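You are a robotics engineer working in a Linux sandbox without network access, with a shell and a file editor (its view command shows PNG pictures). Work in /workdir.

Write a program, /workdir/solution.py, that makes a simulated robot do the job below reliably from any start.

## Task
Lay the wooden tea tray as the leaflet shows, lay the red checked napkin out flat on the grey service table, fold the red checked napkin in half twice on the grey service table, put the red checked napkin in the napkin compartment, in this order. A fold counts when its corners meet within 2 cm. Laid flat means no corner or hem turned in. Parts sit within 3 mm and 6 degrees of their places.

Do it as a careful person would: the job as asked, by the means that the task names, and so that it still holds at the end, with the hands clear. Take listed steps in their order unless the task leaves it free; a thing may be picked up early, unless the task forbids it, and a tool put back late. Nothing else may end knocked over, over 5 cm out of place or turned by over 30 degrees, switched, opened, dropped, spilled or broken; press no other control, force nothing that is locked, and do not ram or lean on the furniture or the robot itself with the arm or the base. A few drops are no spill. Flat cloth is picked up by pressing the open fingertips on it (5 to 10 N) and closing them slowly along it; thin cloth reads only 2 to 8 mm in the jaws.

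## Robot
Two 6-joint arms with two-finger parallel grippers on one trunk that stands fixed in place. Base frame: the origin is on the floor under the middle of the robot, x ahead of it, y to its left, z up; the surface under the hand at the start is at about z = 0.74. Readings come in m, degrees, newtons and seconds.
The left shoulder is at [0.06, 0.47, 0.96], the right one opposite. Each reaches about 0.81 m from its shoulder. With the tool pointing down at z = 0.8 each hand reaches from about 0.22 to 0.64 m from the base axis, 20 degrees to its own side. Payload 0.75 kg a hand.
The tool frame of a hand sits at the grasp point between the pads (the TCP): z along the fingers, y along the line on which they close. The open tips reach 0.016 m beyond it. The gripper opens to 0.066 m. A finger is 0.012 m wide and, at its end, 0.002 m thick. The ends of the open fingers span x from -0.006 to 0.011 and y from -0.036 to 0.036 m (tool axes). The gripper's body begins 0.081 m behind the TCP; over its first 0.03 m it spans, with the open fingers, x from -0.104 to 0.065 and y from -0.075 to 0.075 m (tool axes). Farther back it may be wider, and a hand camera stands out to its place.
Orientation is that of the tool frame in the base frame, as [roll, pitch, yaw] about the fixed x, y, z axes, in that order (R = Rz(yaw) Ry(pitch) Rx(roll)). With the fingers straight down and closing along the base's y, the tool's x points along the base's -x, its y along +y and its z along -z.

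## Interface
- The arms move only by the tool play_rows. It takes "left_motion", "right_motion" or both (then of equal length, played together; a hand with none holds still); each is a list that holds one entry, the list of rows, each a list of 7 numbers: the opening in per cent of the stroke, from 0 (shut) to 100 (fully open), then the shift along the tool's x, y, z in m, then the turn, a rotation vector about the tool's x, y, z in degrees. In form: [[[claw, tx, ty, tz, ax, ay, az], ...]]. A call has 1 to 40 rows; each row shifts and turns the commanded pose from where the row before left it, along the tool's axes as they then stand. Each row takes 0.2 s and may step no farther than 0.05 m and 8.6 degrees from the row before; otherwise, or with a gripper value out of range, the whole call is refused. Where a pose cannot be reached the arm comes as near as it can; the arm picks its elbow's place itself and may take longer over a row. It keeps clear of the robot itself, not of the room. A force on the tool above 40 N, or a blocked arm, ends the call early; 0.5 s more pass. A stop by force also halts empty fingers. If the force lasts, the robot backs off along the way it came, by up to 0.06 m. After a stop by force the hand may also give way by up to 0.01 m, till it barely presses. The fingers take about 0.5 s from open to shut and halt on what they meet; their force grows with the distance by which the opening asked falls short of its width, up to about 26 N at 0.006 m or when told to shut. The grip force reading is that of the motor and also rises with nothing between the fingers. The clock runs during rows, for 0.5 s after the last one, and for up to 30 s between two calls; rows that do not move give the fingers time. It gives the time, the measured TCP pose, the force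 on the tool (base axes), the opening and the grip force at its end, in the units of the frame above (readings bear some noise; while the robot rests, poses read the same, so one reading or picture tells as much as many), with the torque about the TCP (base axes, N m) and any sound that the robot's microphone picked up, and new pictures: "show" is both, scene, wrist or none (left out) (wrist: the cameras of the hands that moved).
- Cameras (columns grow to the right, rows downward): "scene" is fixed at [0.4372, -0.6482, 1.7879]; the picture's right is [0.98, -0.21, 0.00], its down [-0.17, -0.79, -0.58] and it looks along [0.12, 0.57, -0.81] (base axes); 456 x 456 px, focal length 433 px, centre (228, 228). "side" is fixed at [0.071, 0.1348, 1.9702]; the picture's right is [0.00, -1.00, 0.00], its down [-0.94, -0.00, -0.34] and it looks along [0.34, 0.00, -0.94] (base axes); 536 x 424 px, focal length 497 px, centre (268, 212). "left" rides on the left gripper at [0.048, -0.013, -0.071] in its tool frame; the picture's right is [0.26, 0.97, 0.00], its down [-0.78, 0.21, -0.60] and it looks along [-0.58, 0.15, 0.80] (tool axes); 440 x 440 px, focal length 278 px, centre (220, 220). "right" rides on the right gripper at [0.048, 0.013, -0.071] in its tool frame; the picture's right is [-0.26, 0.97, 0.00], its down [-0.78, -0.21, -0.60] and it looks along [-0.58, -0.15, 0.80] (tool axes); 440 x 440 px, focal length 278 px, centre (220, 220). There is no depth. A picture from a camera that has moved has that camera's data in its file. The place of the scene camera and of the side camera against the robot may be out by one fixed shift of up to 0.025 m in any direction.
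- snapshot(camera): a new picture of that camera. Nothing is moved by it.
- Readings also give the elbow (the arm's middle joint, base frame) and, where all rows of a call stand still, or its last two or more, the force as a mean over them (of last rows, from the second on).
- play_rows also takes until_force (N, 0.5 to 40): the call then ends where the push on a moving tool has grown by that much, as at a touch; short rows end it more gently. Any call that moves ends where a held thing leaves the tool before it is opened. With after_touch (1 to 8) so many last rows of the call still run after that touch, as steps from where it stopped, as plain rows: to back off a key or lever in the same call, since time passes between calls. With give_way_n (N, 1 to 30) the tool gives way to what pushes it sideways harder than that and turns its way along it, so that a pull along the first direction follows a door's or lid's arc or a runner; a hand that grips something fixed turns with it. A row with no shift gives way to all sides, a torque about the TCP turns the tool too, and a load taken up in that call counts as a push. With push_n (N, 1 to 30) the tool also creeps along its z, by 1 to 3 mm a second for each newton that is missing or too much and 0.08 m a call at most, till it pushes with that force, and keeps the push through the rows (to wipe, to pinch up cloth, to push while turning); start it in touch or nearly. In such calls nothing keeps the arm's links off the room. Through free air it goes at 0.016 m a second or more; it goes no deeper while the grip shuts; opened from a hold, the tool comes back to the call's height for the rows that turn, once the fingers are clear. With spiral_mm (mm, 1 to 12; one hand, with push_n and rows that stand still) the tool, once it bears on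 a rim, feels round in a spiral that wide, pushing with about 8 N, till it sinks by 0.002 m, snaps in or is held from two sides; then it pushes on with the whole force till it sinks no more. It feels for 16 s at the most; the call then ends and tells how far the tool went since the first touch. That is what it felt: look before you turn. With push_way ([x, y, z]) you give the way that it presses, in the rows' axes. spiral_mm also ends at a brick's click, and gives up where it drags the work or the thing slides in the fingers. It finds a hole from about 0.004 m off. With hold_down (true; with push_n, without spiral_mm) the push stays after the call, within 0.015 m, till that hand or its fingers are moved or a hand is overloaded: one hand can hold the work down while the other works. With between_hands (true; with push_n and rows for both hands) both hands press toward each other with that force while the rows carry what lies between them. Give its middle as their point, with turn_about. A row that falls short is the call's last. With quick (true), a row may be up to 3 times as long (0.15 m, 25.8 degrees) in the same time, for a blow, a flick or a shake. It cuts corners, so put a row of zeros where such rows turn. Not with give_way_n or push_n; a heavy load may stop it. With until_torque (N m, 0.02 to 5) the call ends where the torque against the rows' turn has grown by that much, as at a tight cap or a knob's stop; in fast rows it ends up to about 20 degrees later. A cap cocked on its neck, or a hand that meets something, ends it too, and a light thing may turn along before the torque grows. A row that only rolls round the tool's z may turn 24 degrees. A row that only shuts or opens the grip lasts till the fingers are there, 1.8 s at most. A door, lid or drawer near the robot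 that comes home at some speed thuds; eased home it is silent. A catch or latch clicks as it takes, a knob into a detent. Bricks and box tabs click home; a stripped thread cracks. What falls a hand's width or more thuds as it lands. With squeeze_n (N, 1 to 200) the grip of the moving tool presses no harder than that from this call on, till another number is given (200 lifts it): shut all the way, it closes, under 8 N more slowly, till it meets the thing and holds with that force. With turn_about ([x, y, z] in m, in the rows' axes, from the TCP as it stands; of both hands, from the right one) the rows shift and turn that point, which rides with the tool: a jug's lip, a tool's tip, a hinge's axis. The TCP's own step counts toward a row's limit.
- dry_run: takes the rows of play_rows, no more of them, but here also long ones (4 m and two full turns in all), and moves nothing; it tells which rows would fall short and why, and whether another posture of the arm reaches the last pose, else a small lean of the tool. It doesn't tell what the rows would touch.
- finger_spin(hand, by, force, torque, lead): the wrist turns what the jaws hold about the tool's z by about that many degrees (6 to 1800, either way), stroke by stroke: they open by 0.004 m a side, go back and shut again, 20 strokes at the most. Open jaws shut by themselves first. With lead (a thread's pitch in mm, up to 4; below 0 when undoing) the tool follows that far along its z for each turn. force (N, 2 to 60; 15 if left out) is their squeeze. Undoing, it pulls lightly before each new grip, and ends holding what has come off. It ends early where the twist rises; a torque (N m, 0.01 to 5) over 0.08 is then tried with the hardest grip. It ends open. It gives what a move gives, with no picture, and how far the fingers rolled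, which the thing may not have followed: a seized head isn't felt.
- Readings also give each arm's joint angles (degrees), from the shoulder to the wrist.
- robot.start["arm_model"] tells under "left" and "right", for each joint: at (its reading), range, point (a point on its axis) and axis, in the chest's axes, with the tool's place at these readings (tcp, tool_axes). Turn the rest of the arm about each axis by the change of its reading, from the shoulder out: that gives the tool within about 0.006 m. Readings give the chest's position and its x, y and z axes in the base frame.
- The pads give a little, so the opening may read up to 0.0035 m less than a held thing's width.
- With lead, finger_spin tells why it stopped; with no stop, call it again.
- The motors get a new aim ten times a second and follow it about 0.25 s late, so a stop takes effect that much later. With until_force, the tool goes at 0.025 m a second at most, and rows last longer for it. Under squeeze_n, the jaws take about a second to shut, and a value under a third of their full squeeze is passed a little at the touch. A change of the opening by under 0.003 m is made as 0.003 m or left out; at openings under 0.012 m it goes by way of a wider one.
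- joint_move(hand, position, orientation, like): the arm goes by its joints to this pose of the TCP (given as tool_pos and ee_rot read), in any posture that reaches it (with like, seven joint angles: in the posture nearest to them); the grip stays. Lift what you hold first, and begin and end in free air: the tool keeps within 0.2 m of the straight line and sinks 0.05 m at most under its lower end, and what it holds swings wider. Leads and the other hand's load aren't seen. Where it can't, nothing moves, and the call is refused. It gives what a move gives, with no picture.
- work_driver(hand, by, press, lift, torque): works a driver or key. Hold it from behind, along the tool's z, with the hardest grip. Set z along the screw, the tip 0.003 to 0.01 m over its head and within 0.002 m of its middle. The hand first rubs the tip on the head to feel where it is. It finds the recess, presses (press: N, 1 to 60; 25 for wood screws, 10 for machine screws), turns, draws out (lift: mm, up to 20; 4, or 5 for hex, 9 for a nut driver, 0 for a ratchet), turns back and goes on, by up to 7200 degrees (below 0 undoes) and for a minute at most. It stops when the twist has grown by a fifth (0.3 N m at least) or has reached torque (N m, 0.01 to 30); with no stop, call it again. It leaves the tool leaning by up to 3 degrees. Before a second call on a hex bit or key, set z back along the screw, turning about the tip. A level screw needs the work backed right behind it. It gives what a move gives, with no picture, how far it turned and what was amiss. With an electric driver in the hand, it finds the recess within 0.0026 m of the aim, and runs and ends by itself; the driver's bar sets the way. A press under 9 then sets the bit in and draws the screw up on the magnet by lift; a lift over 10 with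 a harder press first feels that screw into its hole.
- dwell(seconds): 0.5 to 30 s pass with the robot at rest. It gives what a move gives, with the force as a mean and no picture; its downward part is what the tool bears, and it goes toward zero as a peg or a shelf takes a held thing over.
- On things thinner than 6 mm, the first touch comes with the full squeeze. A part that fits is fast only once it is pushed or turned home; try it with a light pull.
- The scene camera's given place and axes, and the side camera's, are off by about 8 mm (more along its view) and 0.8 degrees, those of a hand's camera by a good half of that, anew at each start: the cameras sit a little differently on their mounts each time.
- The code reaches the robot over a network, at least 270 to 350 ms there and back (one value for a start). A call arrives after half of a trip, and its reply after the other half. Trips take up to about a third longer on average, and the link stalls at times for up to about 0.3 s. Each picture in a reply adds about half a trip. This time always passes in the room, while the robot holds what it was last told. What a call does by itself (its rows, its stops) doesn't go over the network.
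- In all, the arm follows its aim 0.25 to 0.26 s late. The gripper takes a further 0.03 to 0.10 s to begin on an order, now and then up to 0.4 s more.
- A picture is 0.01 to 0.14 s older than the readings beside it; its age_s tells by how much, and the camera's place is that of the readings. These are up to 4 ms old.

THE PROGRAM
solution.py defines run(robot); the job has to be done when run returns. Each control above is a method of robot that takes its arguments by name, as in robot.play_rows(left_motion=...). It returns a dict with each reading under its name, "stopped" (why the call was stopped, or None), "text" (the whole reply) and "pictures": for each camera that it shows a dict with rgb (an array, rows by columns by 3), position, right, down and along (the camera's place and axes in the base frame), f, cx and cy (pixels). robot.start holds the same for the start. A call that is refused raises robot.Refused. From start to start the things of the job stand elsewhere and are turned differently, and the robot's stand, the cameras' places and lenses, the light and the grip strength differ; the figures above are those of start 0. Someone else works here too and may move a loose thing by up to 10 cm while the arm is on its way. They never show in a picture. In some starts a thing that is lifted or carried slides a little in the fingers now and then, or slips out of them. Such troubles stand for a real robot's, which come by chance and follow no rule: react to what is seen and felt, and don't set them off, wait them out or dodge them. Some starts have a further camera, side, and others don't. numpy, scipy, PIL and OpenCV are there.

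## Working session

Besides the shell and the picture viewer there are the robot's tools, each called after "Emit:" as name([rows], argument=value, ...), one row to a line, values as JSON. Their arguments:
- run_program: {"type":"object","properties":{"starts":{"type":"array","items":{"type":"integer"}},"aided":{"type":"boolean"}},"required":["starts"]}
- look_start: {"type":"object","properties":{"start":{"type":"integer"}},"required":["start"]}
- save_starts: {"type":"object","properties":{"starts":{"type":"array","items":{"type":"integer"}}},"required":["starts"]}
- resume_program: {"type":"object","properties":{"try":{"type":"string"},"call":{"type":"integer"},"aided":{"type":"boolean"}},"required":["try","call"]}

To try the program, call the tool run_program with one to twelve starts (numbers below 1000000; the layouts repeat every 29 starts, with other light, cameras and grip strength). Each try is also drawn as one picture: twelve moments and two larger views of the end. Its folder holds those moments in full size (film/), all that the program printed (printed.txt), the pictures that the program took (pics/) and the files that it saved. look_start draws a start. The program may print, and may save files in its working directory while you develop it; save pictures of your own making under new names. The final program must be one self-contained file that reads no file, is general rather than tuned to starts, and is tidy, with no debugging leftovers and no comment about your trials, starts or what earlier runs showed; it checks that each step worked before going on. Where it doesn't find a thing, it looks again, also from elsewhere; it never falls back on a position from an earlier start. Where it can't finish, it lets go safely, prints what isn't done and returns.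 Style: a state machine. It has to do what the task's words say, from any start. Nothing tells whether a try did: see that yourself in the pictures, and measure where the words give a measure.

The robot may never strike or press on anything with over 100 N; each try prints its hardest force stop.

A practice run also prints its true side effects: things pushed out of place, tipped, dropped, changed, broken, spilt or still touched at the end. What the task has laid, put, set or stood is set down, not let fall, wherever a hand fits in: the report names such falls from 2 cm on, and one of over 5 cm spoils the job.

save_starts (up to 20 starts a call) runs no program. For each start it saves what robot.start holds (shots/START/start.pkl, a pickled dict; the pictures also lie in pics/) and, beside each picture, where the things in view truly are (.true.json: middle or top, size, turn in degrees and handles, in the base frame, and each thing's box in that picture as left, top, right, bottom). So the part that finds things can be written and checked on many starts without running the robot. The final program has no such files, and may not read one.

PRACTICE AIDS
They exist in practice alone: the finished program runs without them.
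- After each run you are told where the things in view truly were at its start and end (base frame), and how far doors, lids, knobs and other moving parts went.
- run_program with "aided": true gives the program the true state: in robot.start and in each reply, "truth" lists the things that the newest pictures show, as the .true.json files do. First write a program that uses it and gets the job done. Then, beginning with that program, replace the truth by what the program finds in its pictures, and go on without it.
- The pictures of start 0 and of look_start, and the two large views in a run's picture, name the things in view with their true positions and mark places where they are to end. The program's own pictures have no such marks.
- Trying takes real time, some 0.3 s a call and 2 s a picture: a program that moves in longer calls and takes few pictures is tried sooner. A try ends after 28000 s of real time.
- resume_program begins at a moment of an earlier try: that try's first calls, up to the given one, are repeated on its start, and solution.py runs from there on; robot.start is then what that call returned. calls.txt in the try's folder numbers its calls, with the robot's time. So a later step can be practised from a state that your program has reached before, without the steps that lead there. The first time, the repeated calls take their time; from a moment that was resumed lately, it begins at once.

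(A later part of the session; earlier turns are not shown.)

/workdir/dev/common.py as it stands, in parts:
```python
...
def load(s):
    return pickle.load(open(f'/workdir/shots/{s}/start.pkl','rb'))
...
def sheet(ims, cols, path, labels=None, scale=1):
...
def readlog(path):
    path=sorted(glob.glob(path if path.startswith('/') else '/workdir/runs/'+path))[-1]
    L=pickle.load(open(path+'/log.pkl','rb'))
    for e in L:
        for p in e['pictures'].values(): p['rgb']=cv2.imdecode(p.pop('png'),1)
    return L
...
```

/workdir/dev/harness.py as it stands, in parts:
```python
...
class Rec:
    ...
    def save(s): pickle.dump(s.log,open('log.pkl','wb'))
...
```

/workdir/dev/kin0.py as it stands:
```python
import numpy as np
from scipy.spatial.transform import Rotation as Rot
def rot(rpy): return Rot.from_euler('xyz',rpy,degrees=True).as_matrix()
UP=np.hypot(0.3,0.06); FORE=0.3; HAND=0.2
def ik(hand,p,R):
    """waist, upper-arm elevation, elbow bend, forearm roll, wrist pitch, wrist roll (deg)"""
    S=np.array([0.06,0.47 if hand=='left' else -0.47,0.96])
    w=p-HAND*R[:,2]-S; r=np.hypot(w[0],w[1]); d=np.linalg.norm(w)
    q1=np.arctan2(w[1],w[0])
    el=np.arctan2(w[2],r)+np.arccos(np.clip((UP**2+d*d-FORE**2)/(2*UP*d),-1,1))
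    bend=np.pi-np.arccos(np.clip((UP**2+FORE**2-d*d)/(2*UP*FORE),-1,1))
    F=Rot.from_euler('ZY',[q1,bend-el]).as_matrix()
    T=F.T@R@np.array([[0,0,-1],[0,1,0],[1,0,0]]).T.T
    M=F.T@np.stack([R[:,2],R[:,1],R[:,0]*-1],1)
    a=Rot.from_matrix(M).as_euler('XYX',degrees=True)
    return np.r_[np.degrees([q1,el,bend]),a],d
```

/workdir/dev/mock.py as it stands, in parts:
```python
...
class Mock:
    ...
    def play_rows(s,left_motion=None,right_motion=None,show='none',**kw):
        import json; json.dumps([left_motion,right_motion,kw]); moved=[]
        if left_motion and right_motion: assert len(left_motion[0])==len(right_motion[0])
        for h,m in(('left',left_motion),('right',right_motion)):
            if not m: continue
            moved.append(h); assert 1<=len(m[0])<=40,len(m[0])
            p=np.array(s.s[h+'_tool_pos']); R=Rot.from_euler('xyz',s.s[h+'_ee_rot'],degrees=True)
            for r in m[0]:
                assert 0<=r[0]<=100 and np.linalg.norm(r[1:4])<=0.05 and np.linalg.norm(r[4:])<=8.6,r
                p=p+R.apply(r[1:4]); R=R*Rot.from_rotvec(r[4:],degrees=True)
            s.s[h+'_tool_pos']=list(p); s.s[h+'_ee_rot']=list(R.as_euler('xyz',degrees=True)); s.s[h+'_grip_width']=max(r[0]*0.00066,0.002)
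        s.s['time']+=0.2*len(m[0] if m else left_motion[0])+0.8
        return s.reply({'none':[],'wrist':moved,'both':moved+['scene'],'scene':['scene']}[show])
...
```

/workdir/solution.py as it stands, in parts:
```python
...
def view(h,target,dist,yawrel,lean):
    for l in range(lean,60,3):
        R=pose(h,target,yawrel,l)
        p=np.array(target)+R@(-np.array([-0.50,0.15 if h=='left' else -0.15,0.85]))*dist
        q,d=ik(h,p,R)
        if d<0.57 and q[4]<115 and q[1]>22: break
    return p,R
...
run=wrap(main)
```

```bash
cd /workdir/dev; python3 -c "
from common import *
from kin0 import *
np.set_printoptions(precision=2,suppress=True,linewidth=200)
for run,h in(('006_start44','right'),('006_start53','left')):
  L=readlog(run); prev=None
  for e in L:
    if e['tag'] not in('pre','step'): continue
    c=e['notes']['cmd'][h]; p=np.array(e[h+'_tool_pos']); R=rot(e[h+'_ee_rot'])
    qc,d=ik(h,*c); qm,_=ik(h,p,R)
    if prev is not None: print(((c[0]-prev[0])*1000).round(0),((p-prev[1])*1000).round(1),'e',((p-c[0])*1000).round(1),'q',qm-qc)
    prev=(c[0],p)
  print()
ims=[];lab=[]
for run in('006_start55','006_start53','006_start47'):
  for e in readlog(run):
    if 'left' in e['pictures'] and e['call']!='start' and (e['tag']=='teapot lid' and run[-2:]!='47' or e['tag']=='survey' and run[-2:]!='53'): ims.append(e['pictures']['left']['rgb']); lab.append(run[-2:]+e['tag'])
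sheet(ims,4,'../view/a.png',lab,0.9)
"
```

```text
[  0.   0. -40.] [  2.6   2.9 -36.3] e [0.1 3.2 3.1] q [-0.01  0.17 -0.33  1.06  0.31 -0.36]
[2. 0. 0.] [-0.3 -0.1 -2.8] e [-2.2  3.1  0.3] q [ 0.08  0.13  0.16  1.05  0.07 -0.26]
[2. 0. 0.] [ 0.4  0.1 -1.9] e [-3.8  3.2 -1.6] q [ 0.16  0.15  0.6   1.04 -0.25 -0.18]
[2. 0. 0.] [2.5 0.7 0.8] e [-3.3  3.9 -0.8] q [ 0.22  0.16  0.45  1.02 -0.19 -0.11]
[2. 0. 0.] [1.3 0.2 0.4] e [-4.   4.1 -0.4] q [ 0.27  0.35  0.73  1.01 -0.37 -0.05]
[2. 0. 0.] [ 2.8  0.4 -0.7] e [-3.2  4.5 -1.1] q [ 0.28  0.08  0.37  1.01 -0.19 -0.03]
[2. 0. 0.] [ 2.5 -0.5  0.7] e [-2.7  4.  -0.4] q [ 0.2   0.09  0.25  1.01 -0.05 -0.11]
[-2.  0.  0.] [ 0.  -0.1 -0.4] e [-0.7  3.9 -0.8] q [ 0.1  -0.27 -0.31  1.03  0.15 -0.21]
[-2.  0.  0.] [-1.8 -0.9 -2.5] e [-0.5  3.  -3.3] q [-0.   -0.63 -0.47  1.05  0.25 -0.34]
[-2.  0.  0.] [-2.7 -0.8 -2.9] e [-1.2  2.2 -6.2] q [-0.06 -0.9  -0.36  1.06  0.17 -0.41]
[-2.  0.  0.] [-1.9 -0.9 -2.1] e [-1.1  1.3 -8.3] q [-0.17 -1.22 -0.52  1.08  0.3  -0.52]
[-2.  0.  0.] [-3.   0.4 -2.9] e [ -2.1   1.7 -11.2] q [-0.09 -1.58 -0.57  1.09  0.39 -0.55]
[-2.  0.  0.] [-2.  -0.6  0.6] e [ -2.1   1.1 -10.6] q [-0.15 -1.49 -0.52  1.09  0.44 -0.51]
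[0. 2. 0.] [-1.1  2.6  0. ] e [ -3.2   1.7 -10.6] q [-0.03 -1.3  -0.17  1.08  0.17 -0.4 ]
[0. 2. 0.] [-0.6  1.2  0.2] e [ -3.8   0.9 -10.4] q [-0.1  -1.13  0.09  1.1   0.07 -0.47]
[0. 2. 0.] [-0.6  2.   0.3] e [ -4.4   0.9 -10.1] q [-0.07 -1.01  0.25  1.1   0.04 -0.44]
[0. 2. 0.] [-0.5  1.8  0.4] e [-4.9  0.7 -9.7] q [-0.07 -0.82  0.51  1.1  -0.14 -0.44]
[0. 2. 0.] [0.5 2.5 1.6] e [-4.4  1.2 -8.1] q [-0.03 -0.67  0.45  1.1  -0.14 -0.4 ]
[0. 2. 0.] [0.6 2.  1.2] e [-3.8  1.2 -6.9] q [-0.06 -0.54  0.44  1.1  -0.2  -0.43]
[ 0. -2.  0.] [0.3 0.1 0.3] e [-3.5  3.3 -6.6] q [ 0.16 -0.7   0.09  1.06 -0.01 -0.19]
[ 0. -2.  0.] [ 0.5 -1.2  0.3] e [-3.   4.1 -6.3] q [ 0.26 -0.81 -0.17  0.92  0.15 -0.  ]
[ 0. -2.  0.] [ 0.6 -1.8 -0.2] e [-2.4  4.3 -6.5] q [ 0.26 -0.93 -0.35  0.91  0.21 -0.  ]
[ 0. -2.  0.] [ 1.  -2.8 -0.1] e [-1.4  3.5 -6.6] q [ 0.13 -1.05 -0.54  0.93  0.28 -0.15]
[ 0. -2.  0.] [-0.8 -2.8 -1.9] e [-2.2  2.7 -8.5] q [ 0.11 -1.16 -0.34  0.82  0.18 -0.2 ]
[ 0. -2.  0.] [-1.  -1.7 -1.1] e [-3.2  3.  -9.6] q [ 0.19 -1.23 -0.25  0.81  0.22 -0.12]
[0. 0. 2.] [ 0.3 -0.6  0.2] e [ -2.9   2.4 -11.4] q [ 0.07 -1.4  -0.17  0.95 -0.03 -0.32]
[0. 0. 2.] [-0.5 -0.2  0.7] e [ -3.4   2.2 -12.7] q [ 0.07 -1.48 -0.04  0.95 -0.14 -0.32]
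[0. 0. 2.] [0.  0.  1.9] e [ -3.4   2.2 -12.8] q [ 0.07 -1.43  0.09  0.95 -0.32 -0.31]
[0. 0. 2.] [-0.5 -0.1  1.7] e [ -3.9   2.1 -13.1] q [ 0.08 -1.42  0.17  0.94 -0.28 -0.3 ]
[0. 0. 2.] [-0.3 -0.4  2.3] e [ -4.2   1.7 -12.8] q [ 0.05 -1.31  0.3   0.94 -0.3  -0.32]
[0. 0. 2.] [-1.3 -0.4  0.7] e [ -5.5   1.3 -14.1] q [ 0.06 -1.41  0.37  0.94 -0.07 -0.3 ]
[ 0.  0. -2.] [0.3 0.1 0.5] e [ -5.2   1.4 -11.6] q [ 0.06 -1.18  0.23  0.94  0.18 -0.3 ]
[ 0.  0. -2.] [0.6 0.5 0.6] e [-4.6  1.9 -9. ] q [ 0.09 -1.03 -0.04  0.93  0.51 -0.27]
[ 0.  0. -2.] [0.8 0.2 0.2] e [-3.8  2.1 -6.8] q [ 0.08 -0.8  -0.09  0.94  0.48 -0.29]
[ 0.  0. -2.] [1.  0.3 0.4] e [-2.8  2.4 -4.4] q [ 0.07 -0.55 -0.1   0.94  0.36 -0.31]
[ 0.  0. -2.] [1.1 0.6 0.1] e [-1.7  3.  -2.3] q [ 0.08 -0.4  -0.27  0.94  0.37 -0.29]
[ 0.  0. -2.] [ 1.   0.4 -0.1] e [-0.7  3.4 -0.4] q [ 0.08 -0.25 -0.38  0.94  0.33 -0.3 ]

[  0.   0. -40.] [  4.3  -2.4 -34.3] e [ 3.9 -1.6  4.4] q [ 0.19 -0.17 -1.23 -0.57  0.86  0.66]
[2. 0. 0.] [-0.3  0.  -2.1] e [ 1.6 -1.6  2.3] q [ 0.1  -0.12 -0.69 -0.57  0.57  0.57]
[2. 0. 0.] [-0.5  0.2 -2.2] e [-0.9 -1.4  0.1] q [ 0.02 -0.03 -0.07 -0.57  0.24  0.49]
[2. 0. 0.] [ 1.3 -0.2 -0.5] e [-1.6 -1.6 -0.4] q [-0.04 -0.04  0.03 -0.57  0.24  0.44]
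[2. 0. 0.] [2.1 0.1 0.1] e [-1.5 -1.5 -0.3] q [-0.02  0.08  0.19 -0.57 -0.01  0.46]
[2. 0. 0.] [ 1.8 -0.3 -0.5] e [-1.7 -1.8 -0.8] q [-0.06  0.05  0.25 -0.57 -0.1   0.41]
[2. 0. 0.] [2.1 0.4 0.3] e [-1.6 -1.4 -0.5] q [-0.01  0.08  0.24 -0.57 -0.05  0.46]
[-2.  0.  0.] [0.2 0.  0.1] e [ 0.6 -1.4 -0.4] q [ 0.08 -0.26 -0.32 -0.57  0.17  0.55]
[-2.  0.  0.] [-1.3  0.4 -1.1] e [ 1.3 -1.  -1.5] q [ 0.16 -0.62 -0.66 -0.56  0.44  0.62]
[-2.  0.  0.] [-2.   0.4 -1.8] e [ 1.3 -0.6 -3.3] q [ 0.21 -0.94 -0.76 -0.56  0.53  0.67]
[-2.  0.  0.] [-1.6  0.5 -2.4] e [ 1.7 -0.1 -5.7] q [ 0.29 -1.26 -0.74 -0.56  0.29  0.76]
[-2.  0.  0.] [-3.4 -0.1 -2.1] e [ 0.3 -0.2 -7.8] q [ 0.22 -1.47 -0.6  -0.56  0.34  0.69]
[-2.  0.  0.] [-1.9 -0.6  0. ] e [ 0.4 -0.8 -7.8] q [ 0.15 -1.52 -0.66 -0.56  0.35  0.62]
[0. 2. 0.] [-0.8  0.2  0.1] e [-0.4 -2.6 -7.7] q [-0.12 -1.47 -0.61 -0.57  0.34  0.35]
[0. 2. 0.] [-0.5  1.9 -0.1] e [-0.9 -2.7 -7.8] q [-0.16 -1.41 -0.48 -0.56  0.28  0.31]
[0. 2. 0.] [0.6 2.  0. ] e [-0.3 -2.7 -7.8] q [-0.14 -1.44 -0.54 -0.56  0.21  0.33]
[0. 2. 0.] [ 0.1  2.3 -0.3] e [-0.2 -2.4 -8.1] q [-0.09 -1.41 -0.43 -0.56  0.02 -0.02]
[0. 2. 0.] [-0.5  1.9  0.1] e [-0.7 -2.5 -8. ] q [-0.13 -1.33 -0.32 -0.56 -0.01 -0.06]
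[0. 2. 0.] [0.3 1.8 0.1] e [-0.4 -2.7 -7.9] q [-0.15 -1.38 -0.41 -0.55  0.04 -0.08]
[ 0. -2.  0.] [-0.1  0.   0.2] e [-0.5 -0.7 -7.7] q [ 0.12 -1.26 -0.26 -0.55  0.02  0.19]
[ 0. -2.  0.] [-0.4 -0.7 -0.1] e [-0.9  0.6 -7.8] q [ 0.28 -1.14 -0.06 -0.55 -0.07  0.36]
[ 0. -2.  0.] [-0.3 -2.   0.2] e [-1.2  0.6 -7.6] q [ 0.27 -1.02  0.09 -0.56 -0.2   0.25]
[ 0. -2.  0.] [-0.5 -2.1  0.1] e [-1.7  0.5 -7.5] q [ 0.24 -0.94  0.19 -0.57 -0.22  0.32]
[ 0. -2.  0.] [-0.7 -2.1  0.5] e [-2.4  0.4 -7. ] q [ 0.2  -0.78  0.32 -0.57 -0.2   0.28]
[ 0. -2.  0.] [ 0.6 -2.2  0.6] e [-1.8  0.2 -6.4] q [ 0.2  -0.71  0.3  -0.58 -0.31  0.28]
[0. 0. 2.] [0.1 0.1 1.3] e [-1.7  0.3 -7.1] q [ 0.22 -0.84  0.25 -0.57 -0.29  0.3 ]
[0. 0. 2.] [0.1 0.1 0.8] e [-1.6  0.4 -8.3] q [ 0.23 -1.01  0.24 -0.57 -0.35  0.31]
[0. 0. 2.] [-0.8  0.4  0.4] e [-2.4  0.8 -9.9] q [ 0.25 -1.13  0.42 -0.57 -0.44  0.33]
[0. 0. 2.] [-0.4 -0.1  0.5] e [ -2.8   0.7 -11.4] q [ 0.22 -1.32  0.45 -0.57 -0.47  0.3 ]
[0. 0. 2.] [-0.1 -0.1  2.5] e [ -2.9   0.6 -10.9] q [ 0.21 -1.25  0.45 -0.57 -0.39  0.27]
[0. 0. 2.] [-0.2  0.1  1.8] e [ -3.1   0.7 -11.1] q [ 0.21 -1.22  0.53 -0.57 -0.45  0.28]
[ 0.  0. -2.] [ 0.4 -0.3  0.5] e [-2.7  0.4 -8.6] q [ 0.19 -1.02  0.3  -0.57 -0.12  0.25]
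[ 0.  0. -2.] [ 0.  -0.1  0.3] e [-2.7  0.3 -6.3] q [ 0.18 -0.82  0.11 -0.57  0.27  0.24]
[ 0.  0. -2.] [ 1.1 -0.3  0. ] e [-1.6  0.  -4.3] q [ 0.18 -0.6   0.01 -0.57  0.19  0.25]
[ 0.  0. -2.] [ 1.2 -0.4  0. ] e [-0.4 -0.4 -2.3] q [ 0.18 -0.45 -0.2  -0.57  0.25  0.25]
[ 0.  0. -2.] [ 0.9 -0.2  0. ] e [ 0.5 -0.6 -0.3] q [ 0.18 -0.25 -0.32 -0.57  0.27  0.26]
[ 0.  0. -2.] [ 1.  -0.5 -0.1] e [ 1.5 -1.1  1.6] q [ 0.16 -0.08 -0.48 -0.57  0.3   0.24]
```

View /workdir/view/a.png

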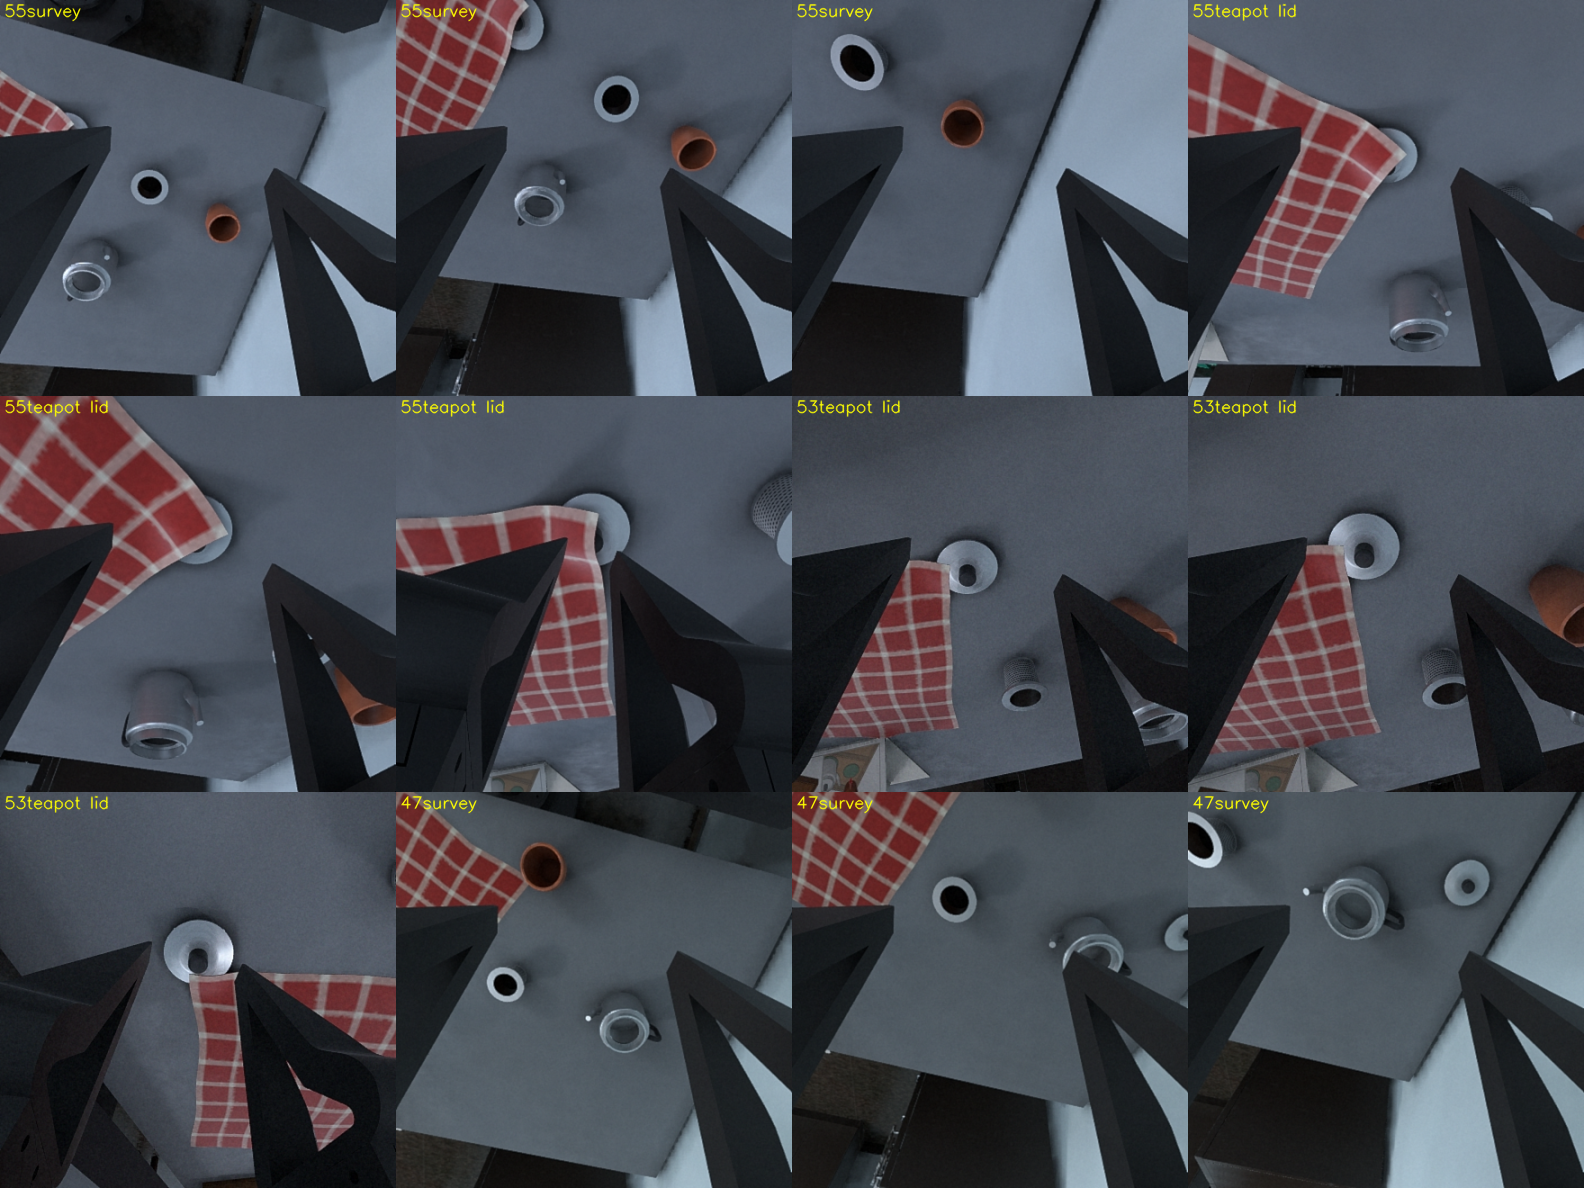

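```bash
cd /workdir/dev; python3 -c "
from common import *
L=readlog('006_start47')
e=[e for e in L if e['tag']=='survey' and 'left' in e['pictures']][0]
im=e['pictures']['left']['rgb']
g=(255*(im/255.)**0.6).astype(np.uint8)
big=cv2.resize(g[100:],None,fx=3.5,fy=3.5,interpolation=cv2.INTER_CUBIC)
for x in range(0,440,20): cv2.line(big,(int(x*3.5),0),(int(x*3.5),8),(255,255,0)); cv2.putText(big,str(x),(int(x*3.5),22),0,0.45,(255,255,0))
for y in range(100,440,20): cv2.line(big,(750,int((y-100)*3.5)),(765,int((y-100)*3.5)),(255,255,0)); cv2.putText(big,str(y),(770,int((y-100)*3.5)+4),0,0.45,(255,255,0))
Image.fromarray(big).save('../view/a.png')
from kin0 import rot
for h in('left','right'):
  for e in L[:4]:
    if h in e['pictures']:
      p=e['pictures'][h]; R=rot(e[h+'_ee_rot']); print(h,R.T@(p['position']-e[h+'_tool_pos']),R.T@p['right'],R.T@p['down'],R.T@p['along'],p['age_s'])
"
```

```text
left [ 0.0465 -0.013  -0.0713] [ 0.2588  0.9659 -0.0007] [-0.7746  0.2071 -0.5975] [-0.5772  0.1551  0.8018] 0.029
left [ 0.0468 -0.0131 -0.0715] [ 0.2581  0.9661 -0.0002] [-0.7747  0.2068 -0.5976] [-0.5773  0.1544  0.8019] 0.044
left [ 0.0466 -0.0131 -0.0712] [0.2586 0.966  0.0001] [-0.775   0.2076 -0.597 ] [-0.5766  0.1543  0.8022] 0.043
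right [ 0.0487  0.0123 -0.0715] [-0.2545  0.9671 -0.0018] [-0.7751 -0.2051 -0.5976] [-0.5783 -0.1507  0.8017] 0.025
right [ 0.0489  0.0122 -0.0717] [-0.2543  0.9671 -0.    ] [-0.7758 -0.204  -0.597 ] [-0.5775 -0.1518  0.8022] 0.04
right [ 0.0488  0.0126 -0.0717] [-0.2548  0.967  -0.0007] [-0.7757 -0.2048 -0.597 ] [-0.5774 -0.1516  0.8023] 0.039
```

View /workdir/view/a.png

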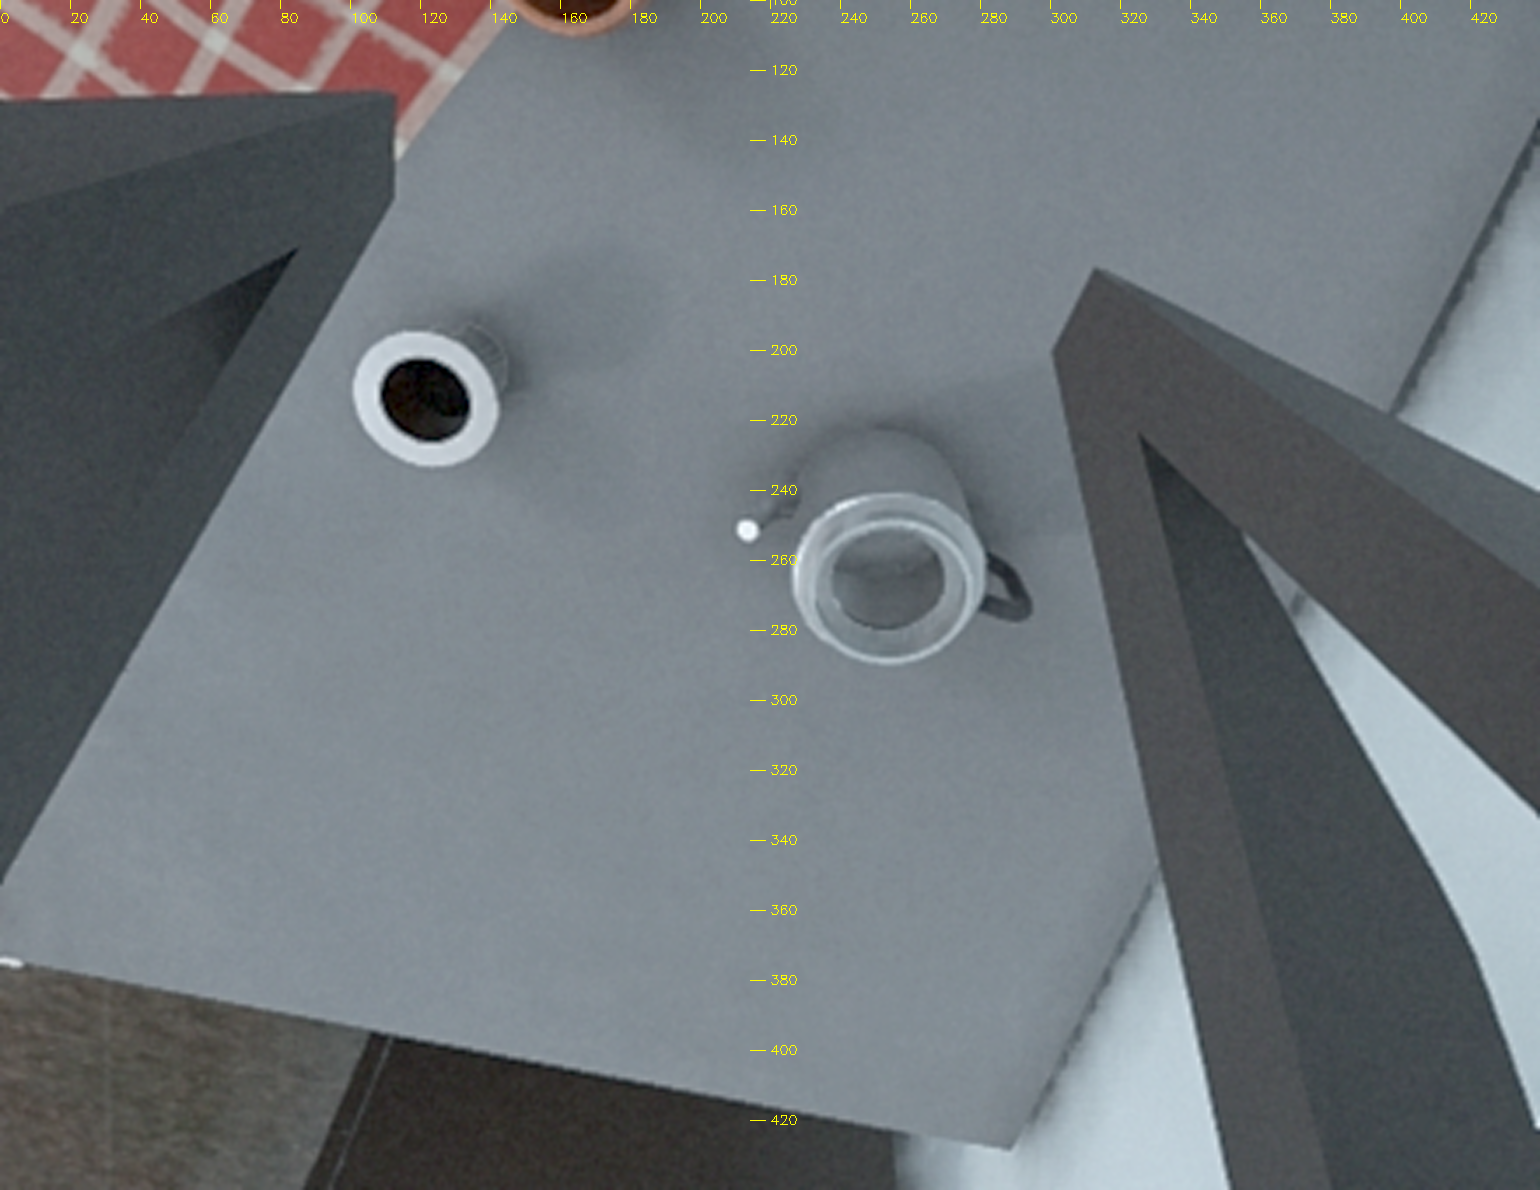

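```bash
cd /workdir/dev; cat > src/a_base.py <<'E'
"""Lays the tea tray, folds the napkin twice and puts it in its compartment.

Lengths are in metres and angles in degrees, in the robot's base frame unless said otherwise.
"""
from dataclasses import dataclass, field

import cv2
import numpy as np
from scipy import ndimage
from scipy.spatial.transform import Rotation

HANDS = ("left", "right")
UP = np.array([0.0, 0.0, 1.0])
TABLE_Z = 0.74


class Trouble(Exception):
    """A step did not work out; the state machine decides what follows."""


# ---------------------------------------------------------------- geometry

def turn(vector):
    return Rotation.from_rotvec(vector, degrees=True).as_matrix()


def turn_vector(matrix):
    return Rotation.from_matrix(matrix).as_rotvec(degrees=True)


def spin(angle):
    return turn(angle * UP)


def norm(vector):
    return float(np.linalg.norm(vector))


def unit(vector):
    return vector / np.maximum(np.linalg.norm(vector, axis=-1, keepdims=True), 1e-12)


def wrap(angle, period=360.0):
    return (angle + period / 2) % period - period / 2


def bearing(vector):
    return float(np.degrees(np.arctan2(vector[1], vector[0])))


def heading(angle):
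    a = np.radians(angle)
    return np.stack([np.cos(a), np.sin(a), 0 * a], -1)


def at_height(point, z):
    return np.array([point[0], point[1], z])


def level(vector):
    return at_height(vector, 0.0)


def tilt_between(a, b):
    """The shortest turn that takes direction a to direction b, as a rotation vector."""
    axis = np.cross(a, b)
    return unit(axis) * np.degrees(np.arctan2(norm(axis), a @ b))


@dataclass
class Pose:
    p: np.ndarray
    R: np.ndarray = field(default_factory=lambda: np.eye(3))

    def __matmul__(self, other):
        return Pose(self.p + self.R @ other.p, self.R @ other.R)

    def __call__(self, points):
        return self.p + np.asarray(points) @ self.R.T

    def inverse(self):
        return Pose(-self.R.T @ self.p, self.R.T)

    def shifted(self, by):
        return Pose(self.p + by, self.R)

    def raised(self, by):
        return self.shifted(by * UP)

    def turned(self, R, about):
        return Pose(about + R @ (self.p - about), R @ self.R)
E
cat > src/b_edges.py <<'E'


# ---------------------------------------------------------------- pictures and edge models

LIGHT, GREEN, WARM = 0, 1, 2


class View:
    """A picture with the pose of its camera (x right, y down, z along the view)."""

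    def __init__(self, picture, camera=None):
        axes = np.stack([picture[k] for k in ("right", "down", "along")], 1)
        self.camera = camera or Pose(np.array(picture["position"], float), axes)
        self.rgb = picture["rgb"]
        self.f = picture["f"]
        self.centre = np.array([picture["cx"], picture["cy"]]) - 0.5
        self.clear = np.ones(self.rgb.shape[:2], np.float32)
        r, g, b = np.moveaxis(cv2.GaussianBlur(self.rgb.astype(np.float32), (0, 0), 0.7), 2, 0)
        total = r + g + b
        scale = max(float(np.percentile(total, 70)), 60.0)
        self.channels = [total / scale, 3 * (g - r) / scale, 3 * (r - b) / scale]

    def project(self, points):
        local = (np.asarray(points) - self.camera.p) @ self.camera.R
        return self.centre + self.f * local[..., :2] / np.maximum(local[..., 2:], 1e-3)

    def on_plane(self, pixels, z):
        flat = (np.asarray(pixels, float) - self.centre) / self.f
        rays = np.concatenate([flat, np.ones_like(flat[..., :1])], -1) @ self.camera.R.T
        return self.camera.p + rays * (z - self.camera.p[2]) / np.minimum(rays[..., 2:], -1e-3)

    def sees(self, points):
        return sample(self.clear, self.project(points)) > 0.99


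def sample(image, pixels, outside=0.0):
    """Bilinear values of an image at an array of pixel positions."""
    where = [pixels[..., 1], pixels[..., 0]]
    return ndimage.map_coordinates(image, where, order=1, cval=outside)


@dataclass
class Outline:
    """Points on a thing's edges; a channel rises (sign 1), falls (-1) or does either (0) along `across`."""
    points: np.ndarray
    along: np.ndarray
    across: np.ndarray
    sign: np.ndarray
    channel: np.ndarray

    def __add__(self, other):
        return Outline(*(np.concatenate(pair) for pair in zip(vars(self).values(), vars(other).values())))

    def __getitem__(self, chosen):
        return Outline(*(values[chosen] for values in vars(self).values()))


def ring(radius, z, sign, channel=LIGHT, centre=(0.0, 0.0), count=60):
    angles = np.arange(count) * 360.0 / count
    return Outline(at_height(centre, z) + radius * heading(angles), heading(angles + 90), heading(angles),
                   np.full(count, sign), np.full(count, channel))


def segment(start, end, across, sign, channel=LIGHT, count=20):
    start, end = np.array(start, float), np.array(end, float)
    points = start + (np.arange(count)[:, None] + 0.5) / count * (end - start)
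    return Outline(points, np.tile(unit(end - start), (count, 1)), np.tile(np.array(across, float), (count, 1)),
                   np.full(count, sign), np.full(count, channel))


def edge_profiles(view, outline, pose, reach):
    """How strongly the picture changes at half-pixel steps across each projected outline point."""
    pixels = view.project(pose(outline.points))
    tangent = unit(view.project(pose(outline.points + 1e-4 * outline.along)) - pixels)
    normal = tangent[:, ::-1] * [1, -1]
    outward = view.project(pose(outline.points + 1e-4 * outline.across)) - pixels
    normal *= np.where(np.sum(normal * outward, 1) < 0, -1, 1)[:, None]
    steps = np.arange(-reach - 1.5, reach + 1.51, 0.5)
    grid = pixels[:, None] + steps[:, None] * normal[:, None]
    values = np.zeros(grid.shape[:2])
    for channel in np.unique(outline.channel):
        rows = outline.channel == channel
        for side in (-1, 0, 1):
            values[rows] += sample(view.channels[channel], grid[rows] + side * tangent[rows, None]) / 3
    slope = values[:, 4:] - values[:, :-4]
    slope = np.where(outline.sign[:, None] == 0, np.abs(slope), slope * outline.sign[:, None])
    clear = ndimage.minimum_filter1d(sample(view.clear, grid), 7, axis=1)[:, 2:-2] > 0.99
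    return pixels, normal, steps[2:-2], slope * clear, clear[:, clear.shape[1] // 2]


def nearest_edges(view, outline, pose, reach):
    """For each outline point: the edge found near it, its normal, its strength, and whether it is in view."""
    pixels, normal, steps, slope, visible = edge_profiles(view, outline, pose, reach)
    inner = slope[:, 1:-1]
    peaks = (inner >= slope[:, :-2]) & (inner > slope[:, 2:])
    appeal = peaks * np.sqrt(np.maximum(inner, 0)) * np.exp(-0.5 * (steps[1:-1] / (0.7 * reach)) ** 2)
    rows, best = np.arange(len(pixels)), np.argmax(appeal, 1) + 1
    before, peak, after = (slope[rows, best + k] for k in (-1, 0, 1))
    offset = steps[best] + 0.25 * np.clip((before - after) / np.minimum(before - 2 * peak + after, -1e-9), -1, 1)
    strength = np.where(appeal.max(1) > 0, peak, 0.0)
    return pixels + offset[:, None] * normal, normal, strength, visible


@dataclass
class Fit:
    pose: Pose
    support: float
    seen: float


def fit_outline(view, shape, start, spread, reaches, prior=None):
    """Moves and turns a model until its outline lies on the picture's edges.

    shape(pose) gives the outline; spread holds the prior's widths (three shifts, three turns).
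    """
    prior, pose = prior or start, start
    spread = np.maximum(np.array(spread, float), 1e-7)
    probe = np.array([1e-4] * 3 + [0.05] * 3)

    def varied(base, change):
        return Pose(base.p + change[:3], turn(change[3:]) @ base.R)

    for reach in reaches:
        outline = shape(pose)
        edges, normal, strength, visible = nearest_edges(view, outline, pose, reach)
        trust = np.clip(strength / 0.08, 0, 1) ** 2

        def misses(candidate):
            return np.sum((view.project(candidate(outline.points)) - edges) * normal, 1)

        now = misses(pose)
        slopes = np.stack([(misses(varied(pose, d)) - now) / d.sum() for d in np.diag(probe)], 1) * spread
        drift = np.r_[pose.p - prior.p, turn_vector(pose.R @ prior.R.T)] / spread
        change = np.zeros(6)
        for width in np.geomspace(reach, max(0.15 * reach, 0.45), 5):
            weight = trust / (1 + ((now + slopes @ change) / width) ** 2) ** 2
            normal_matrix = (slopes.T * weight) @ slopes + np.eye(6)
            change = -np.linalg.solve(normal_matrix, (slopes.T * weight) @ now + drift)
        pose = varied(pose, change * spread)
    hits = (np.abs(misses(pose)) < 0.9) & (strength > 0.035) & visible
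    return Fit(pose, hits.sum() / max(visible.sum(), 1), visible.mean())
E
cat > lib.py <<'E'
import glob as _g
for _f in sorted(_g.glob('/workdir/dev/src/*.py')): exec(compile(open(_f).read(),_f,'exec'))
E
cat > fingers_ba.py <<'E'
from common import *
from lib import *
from scipy.optimize import least_squares
from kin0 import rot
def mount(e,h):
    p=e['pictures'][h]; T=Pose(np.array(e[h+'_tool_pos']),rot(e[h+'_ee_rot'])); c=T.inverse()@View(p).camera
    return Pose(c.p,Rotation.from_matrix(c.R).as_matrix())
def model(g,w):
    out=None
    for s in(1,-1):
        P=lambda x,y,z:(x,s*(w/2+y),z)
        o=segment(P(g[0],g[1],0.014),P(g[2],g[3],-0.016),(1,0,0),1,count=20)+segment(P(g[4],g[5],0.014),P(g[6],g[7],-0.026),(0,-s,0),1,count=24)+segment(P(0.004,g[8],g[9]),P(-0.004,g[10],g[11]),(0,-s,0),1,count=8)
        out=o if out is None else out+o
    return out
g=np.array([.0065,.0028,.015,.013,-.006,0,-.008,0,0,.016,0,.016])
if os.path.exists('g.npy'): g=np.load('g.npy')
groups=[]
for d in sorted(glob.glob('../runs/006_*')):
    L=readlog(os.path.abspath(d))
    for h in HANDS:
        es=[e for e in L if h in e['pictures']][:14]
        groups.append((mount(es[0],h),[(e['pictures'][h],e[h+'_grip_width']) for e in es],h))
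for s in range(40):
    e=load(s)
    for h in HANDS: groups.append((mount(e,h),[(e['pictures'][h],e[h+'_grip_width'])],h))
def coarse(v,o):
    gx=cv2.Sobel(v.channels[0],5,1,0)/8; gy=cv2.Sobel(v.channels[0],5,0,1)/8
    gx=cv2.GaussianBlur(gx,(0,0),1.5); gy=cv2.GaussianBlur(gy,(0,0),1.5)
    best=[]
    D=np.stack(np.meshgrid(*[np.arange(-8,8.1,1)*1e-3]*3),-1).reshape(-1,3)
    px,n,*_=edge_profiles(v,o,Pose(np.zeros(3)),1)
    uv=v.project(o.points+D[:,None]); sc=np.clip(sample(gx,uv)*n[:,0]+sample(gy,uv)*n[:,1],-.05,.05).sum(1)
    return D[np.argmax(sc)]
I=Pose(np.zeros(3)); poses=[]
for m,ims,h in groups:
    v=View(ims[min(1,len(ims)-1)][0],m); o=model(g,0.066)
    f=fit_outline(v,lambda p:o,Pose(coarse(v,o)),[.004]*3+[.5]*3,[8,5,3,2],I); poses.append(np.r_[f.pose.p,turn_vector(f.pose.R)]); 
poses=np.array(poses)
for it,reach in enumerate([8,4,2]):
    obs=[]
    for (m,ims,h),x in zip(groups,poses):
        O=[]
        for p,w in ims:
            v=View(p,m); w=0.066 if w>0.0655 else w
            E,N,S,V=nearest_edges(v,model(g,w),Pose(x[:3],turn(x[3:])),reach); v.channels=None; O.append((v,w,E,N,(S>0.12)*1.0/np.sqrt(sum(abs(w2-w)<.003 for _,w2 in ims))))
        obs.append(O)
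    def res(g,x,O):
        P=Pose(x[:3],turn(x[3:])); ms={w:model(g,w).points for _,w,*_ in O}
        return np.concatenate([np.sum((v.project(P(ms[w]))-E)*N,1) for v,w,E,N,W in O])
    for k in range(4):
        H=np.zeros((12,12)); b=np.zeros(12); keep=[]; allr=[]
        for x,O in zip(poses,obs):
            r=res(g,x,O); W=np.concatenate([o[4] for o in O])**2; allr.append(np.abs(r[W>0])); W=W/(1+(r/(reach/4))**2)**2
            Jg=np.stack([(res(g+d,x,O)-r)/1e-5 for d in np.eye(12)*1e-5],1); Jx=np.stack([(res(g,x+d,O)-r)/1e-5 for d in np.eye(6)*1e-5],1)
            Pr=np.diag(1/np.array([.003]*3+[.4]*3)**2)
            A=np.linalg.inv((Jx.T*W)@Jx+Pr); B=(Jx.T*W)@Jg; c=(Jx.T*W)@r+Pr@x
            H+=(Jg.T*W)@Jg-B.T@A@B; b+=(Jg.T*W)@r-B.T@A@c; keep.append((A,B,c))
        dg=-np.linalg.solve(H,b); g=g+dg
        poses=poses-np.array([A@(c+B@dg) for A,B,c in keep])
    print(reach,np.median(np.concatenate(allr)),(g*1000).round(2))
np.save('g.npy',g)
print('mean',poses.mean(0),'sd',poses.std(0))
for h in HANDS:
    T=[Pose(x[:3],turn(x[3:])).inverse()@m for (m,_,hh),x in zip(groups,poses) if hh==h]; G=[m for m,_,hh in groups if hh==h]
    for nm,Q in(('fitted',T),('given',G)):
        R0=Rotation.from_matrix([t.R for t in Q]).mean().as_matrix()
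        print(h,nm,np.mean([t.p for t in Q],0),np.std([t.p for t in Q],0),np.std([turn_vector(t.R@R0.T) for t in Q],0))
E
time python3 fingers_ba.py
```

```text
8 0.10858557909995303 [  8.57   2.47  14.67  15.7   -2.57   0.31 -14.54   3.43   0.02  15.54  -0.04  14.94]
4 0.10204718922403158 [  8.54   2.5   14.6   15.54  -1.89   0.08 -16.16   4.02  -0.07  15.1    0.13  14.9 ]
2 0.09526540241021478 [  8.53   2.48  14.6   15.5   -1.85   0.06 -16.15   4.    -0.04  15.07   0.04  14.9 ]
mean [ 0.     -0.      0.      0.0039  0.      0.027 ] sd [0.0037 0.0032 0.004  0.1994 0.2007 0.2713]
left fitted [ 0.0484 -0.0131 -0.0718] [0.0037 0.0031 0.0042] [0.1691 0.1864 0.2772]
left given [ 0.0481 -0.0127 -0.0711] [0.0009 0.0008 0.0002] [0.0592 0.0515 0.0594]
right fitted [ 0.0476  0.0131 -0.071 ] [0.0037 0.0029 0.0037] [0.2007 0.1871 0.2647]
right given [ 0.048   0.0127 -0.0717] [0.0005 0.0004 0.0002] [0.061  0.0579 0.053 ]
real	0m20.985s
user	0m20.115s
sys	0m0.978s
```

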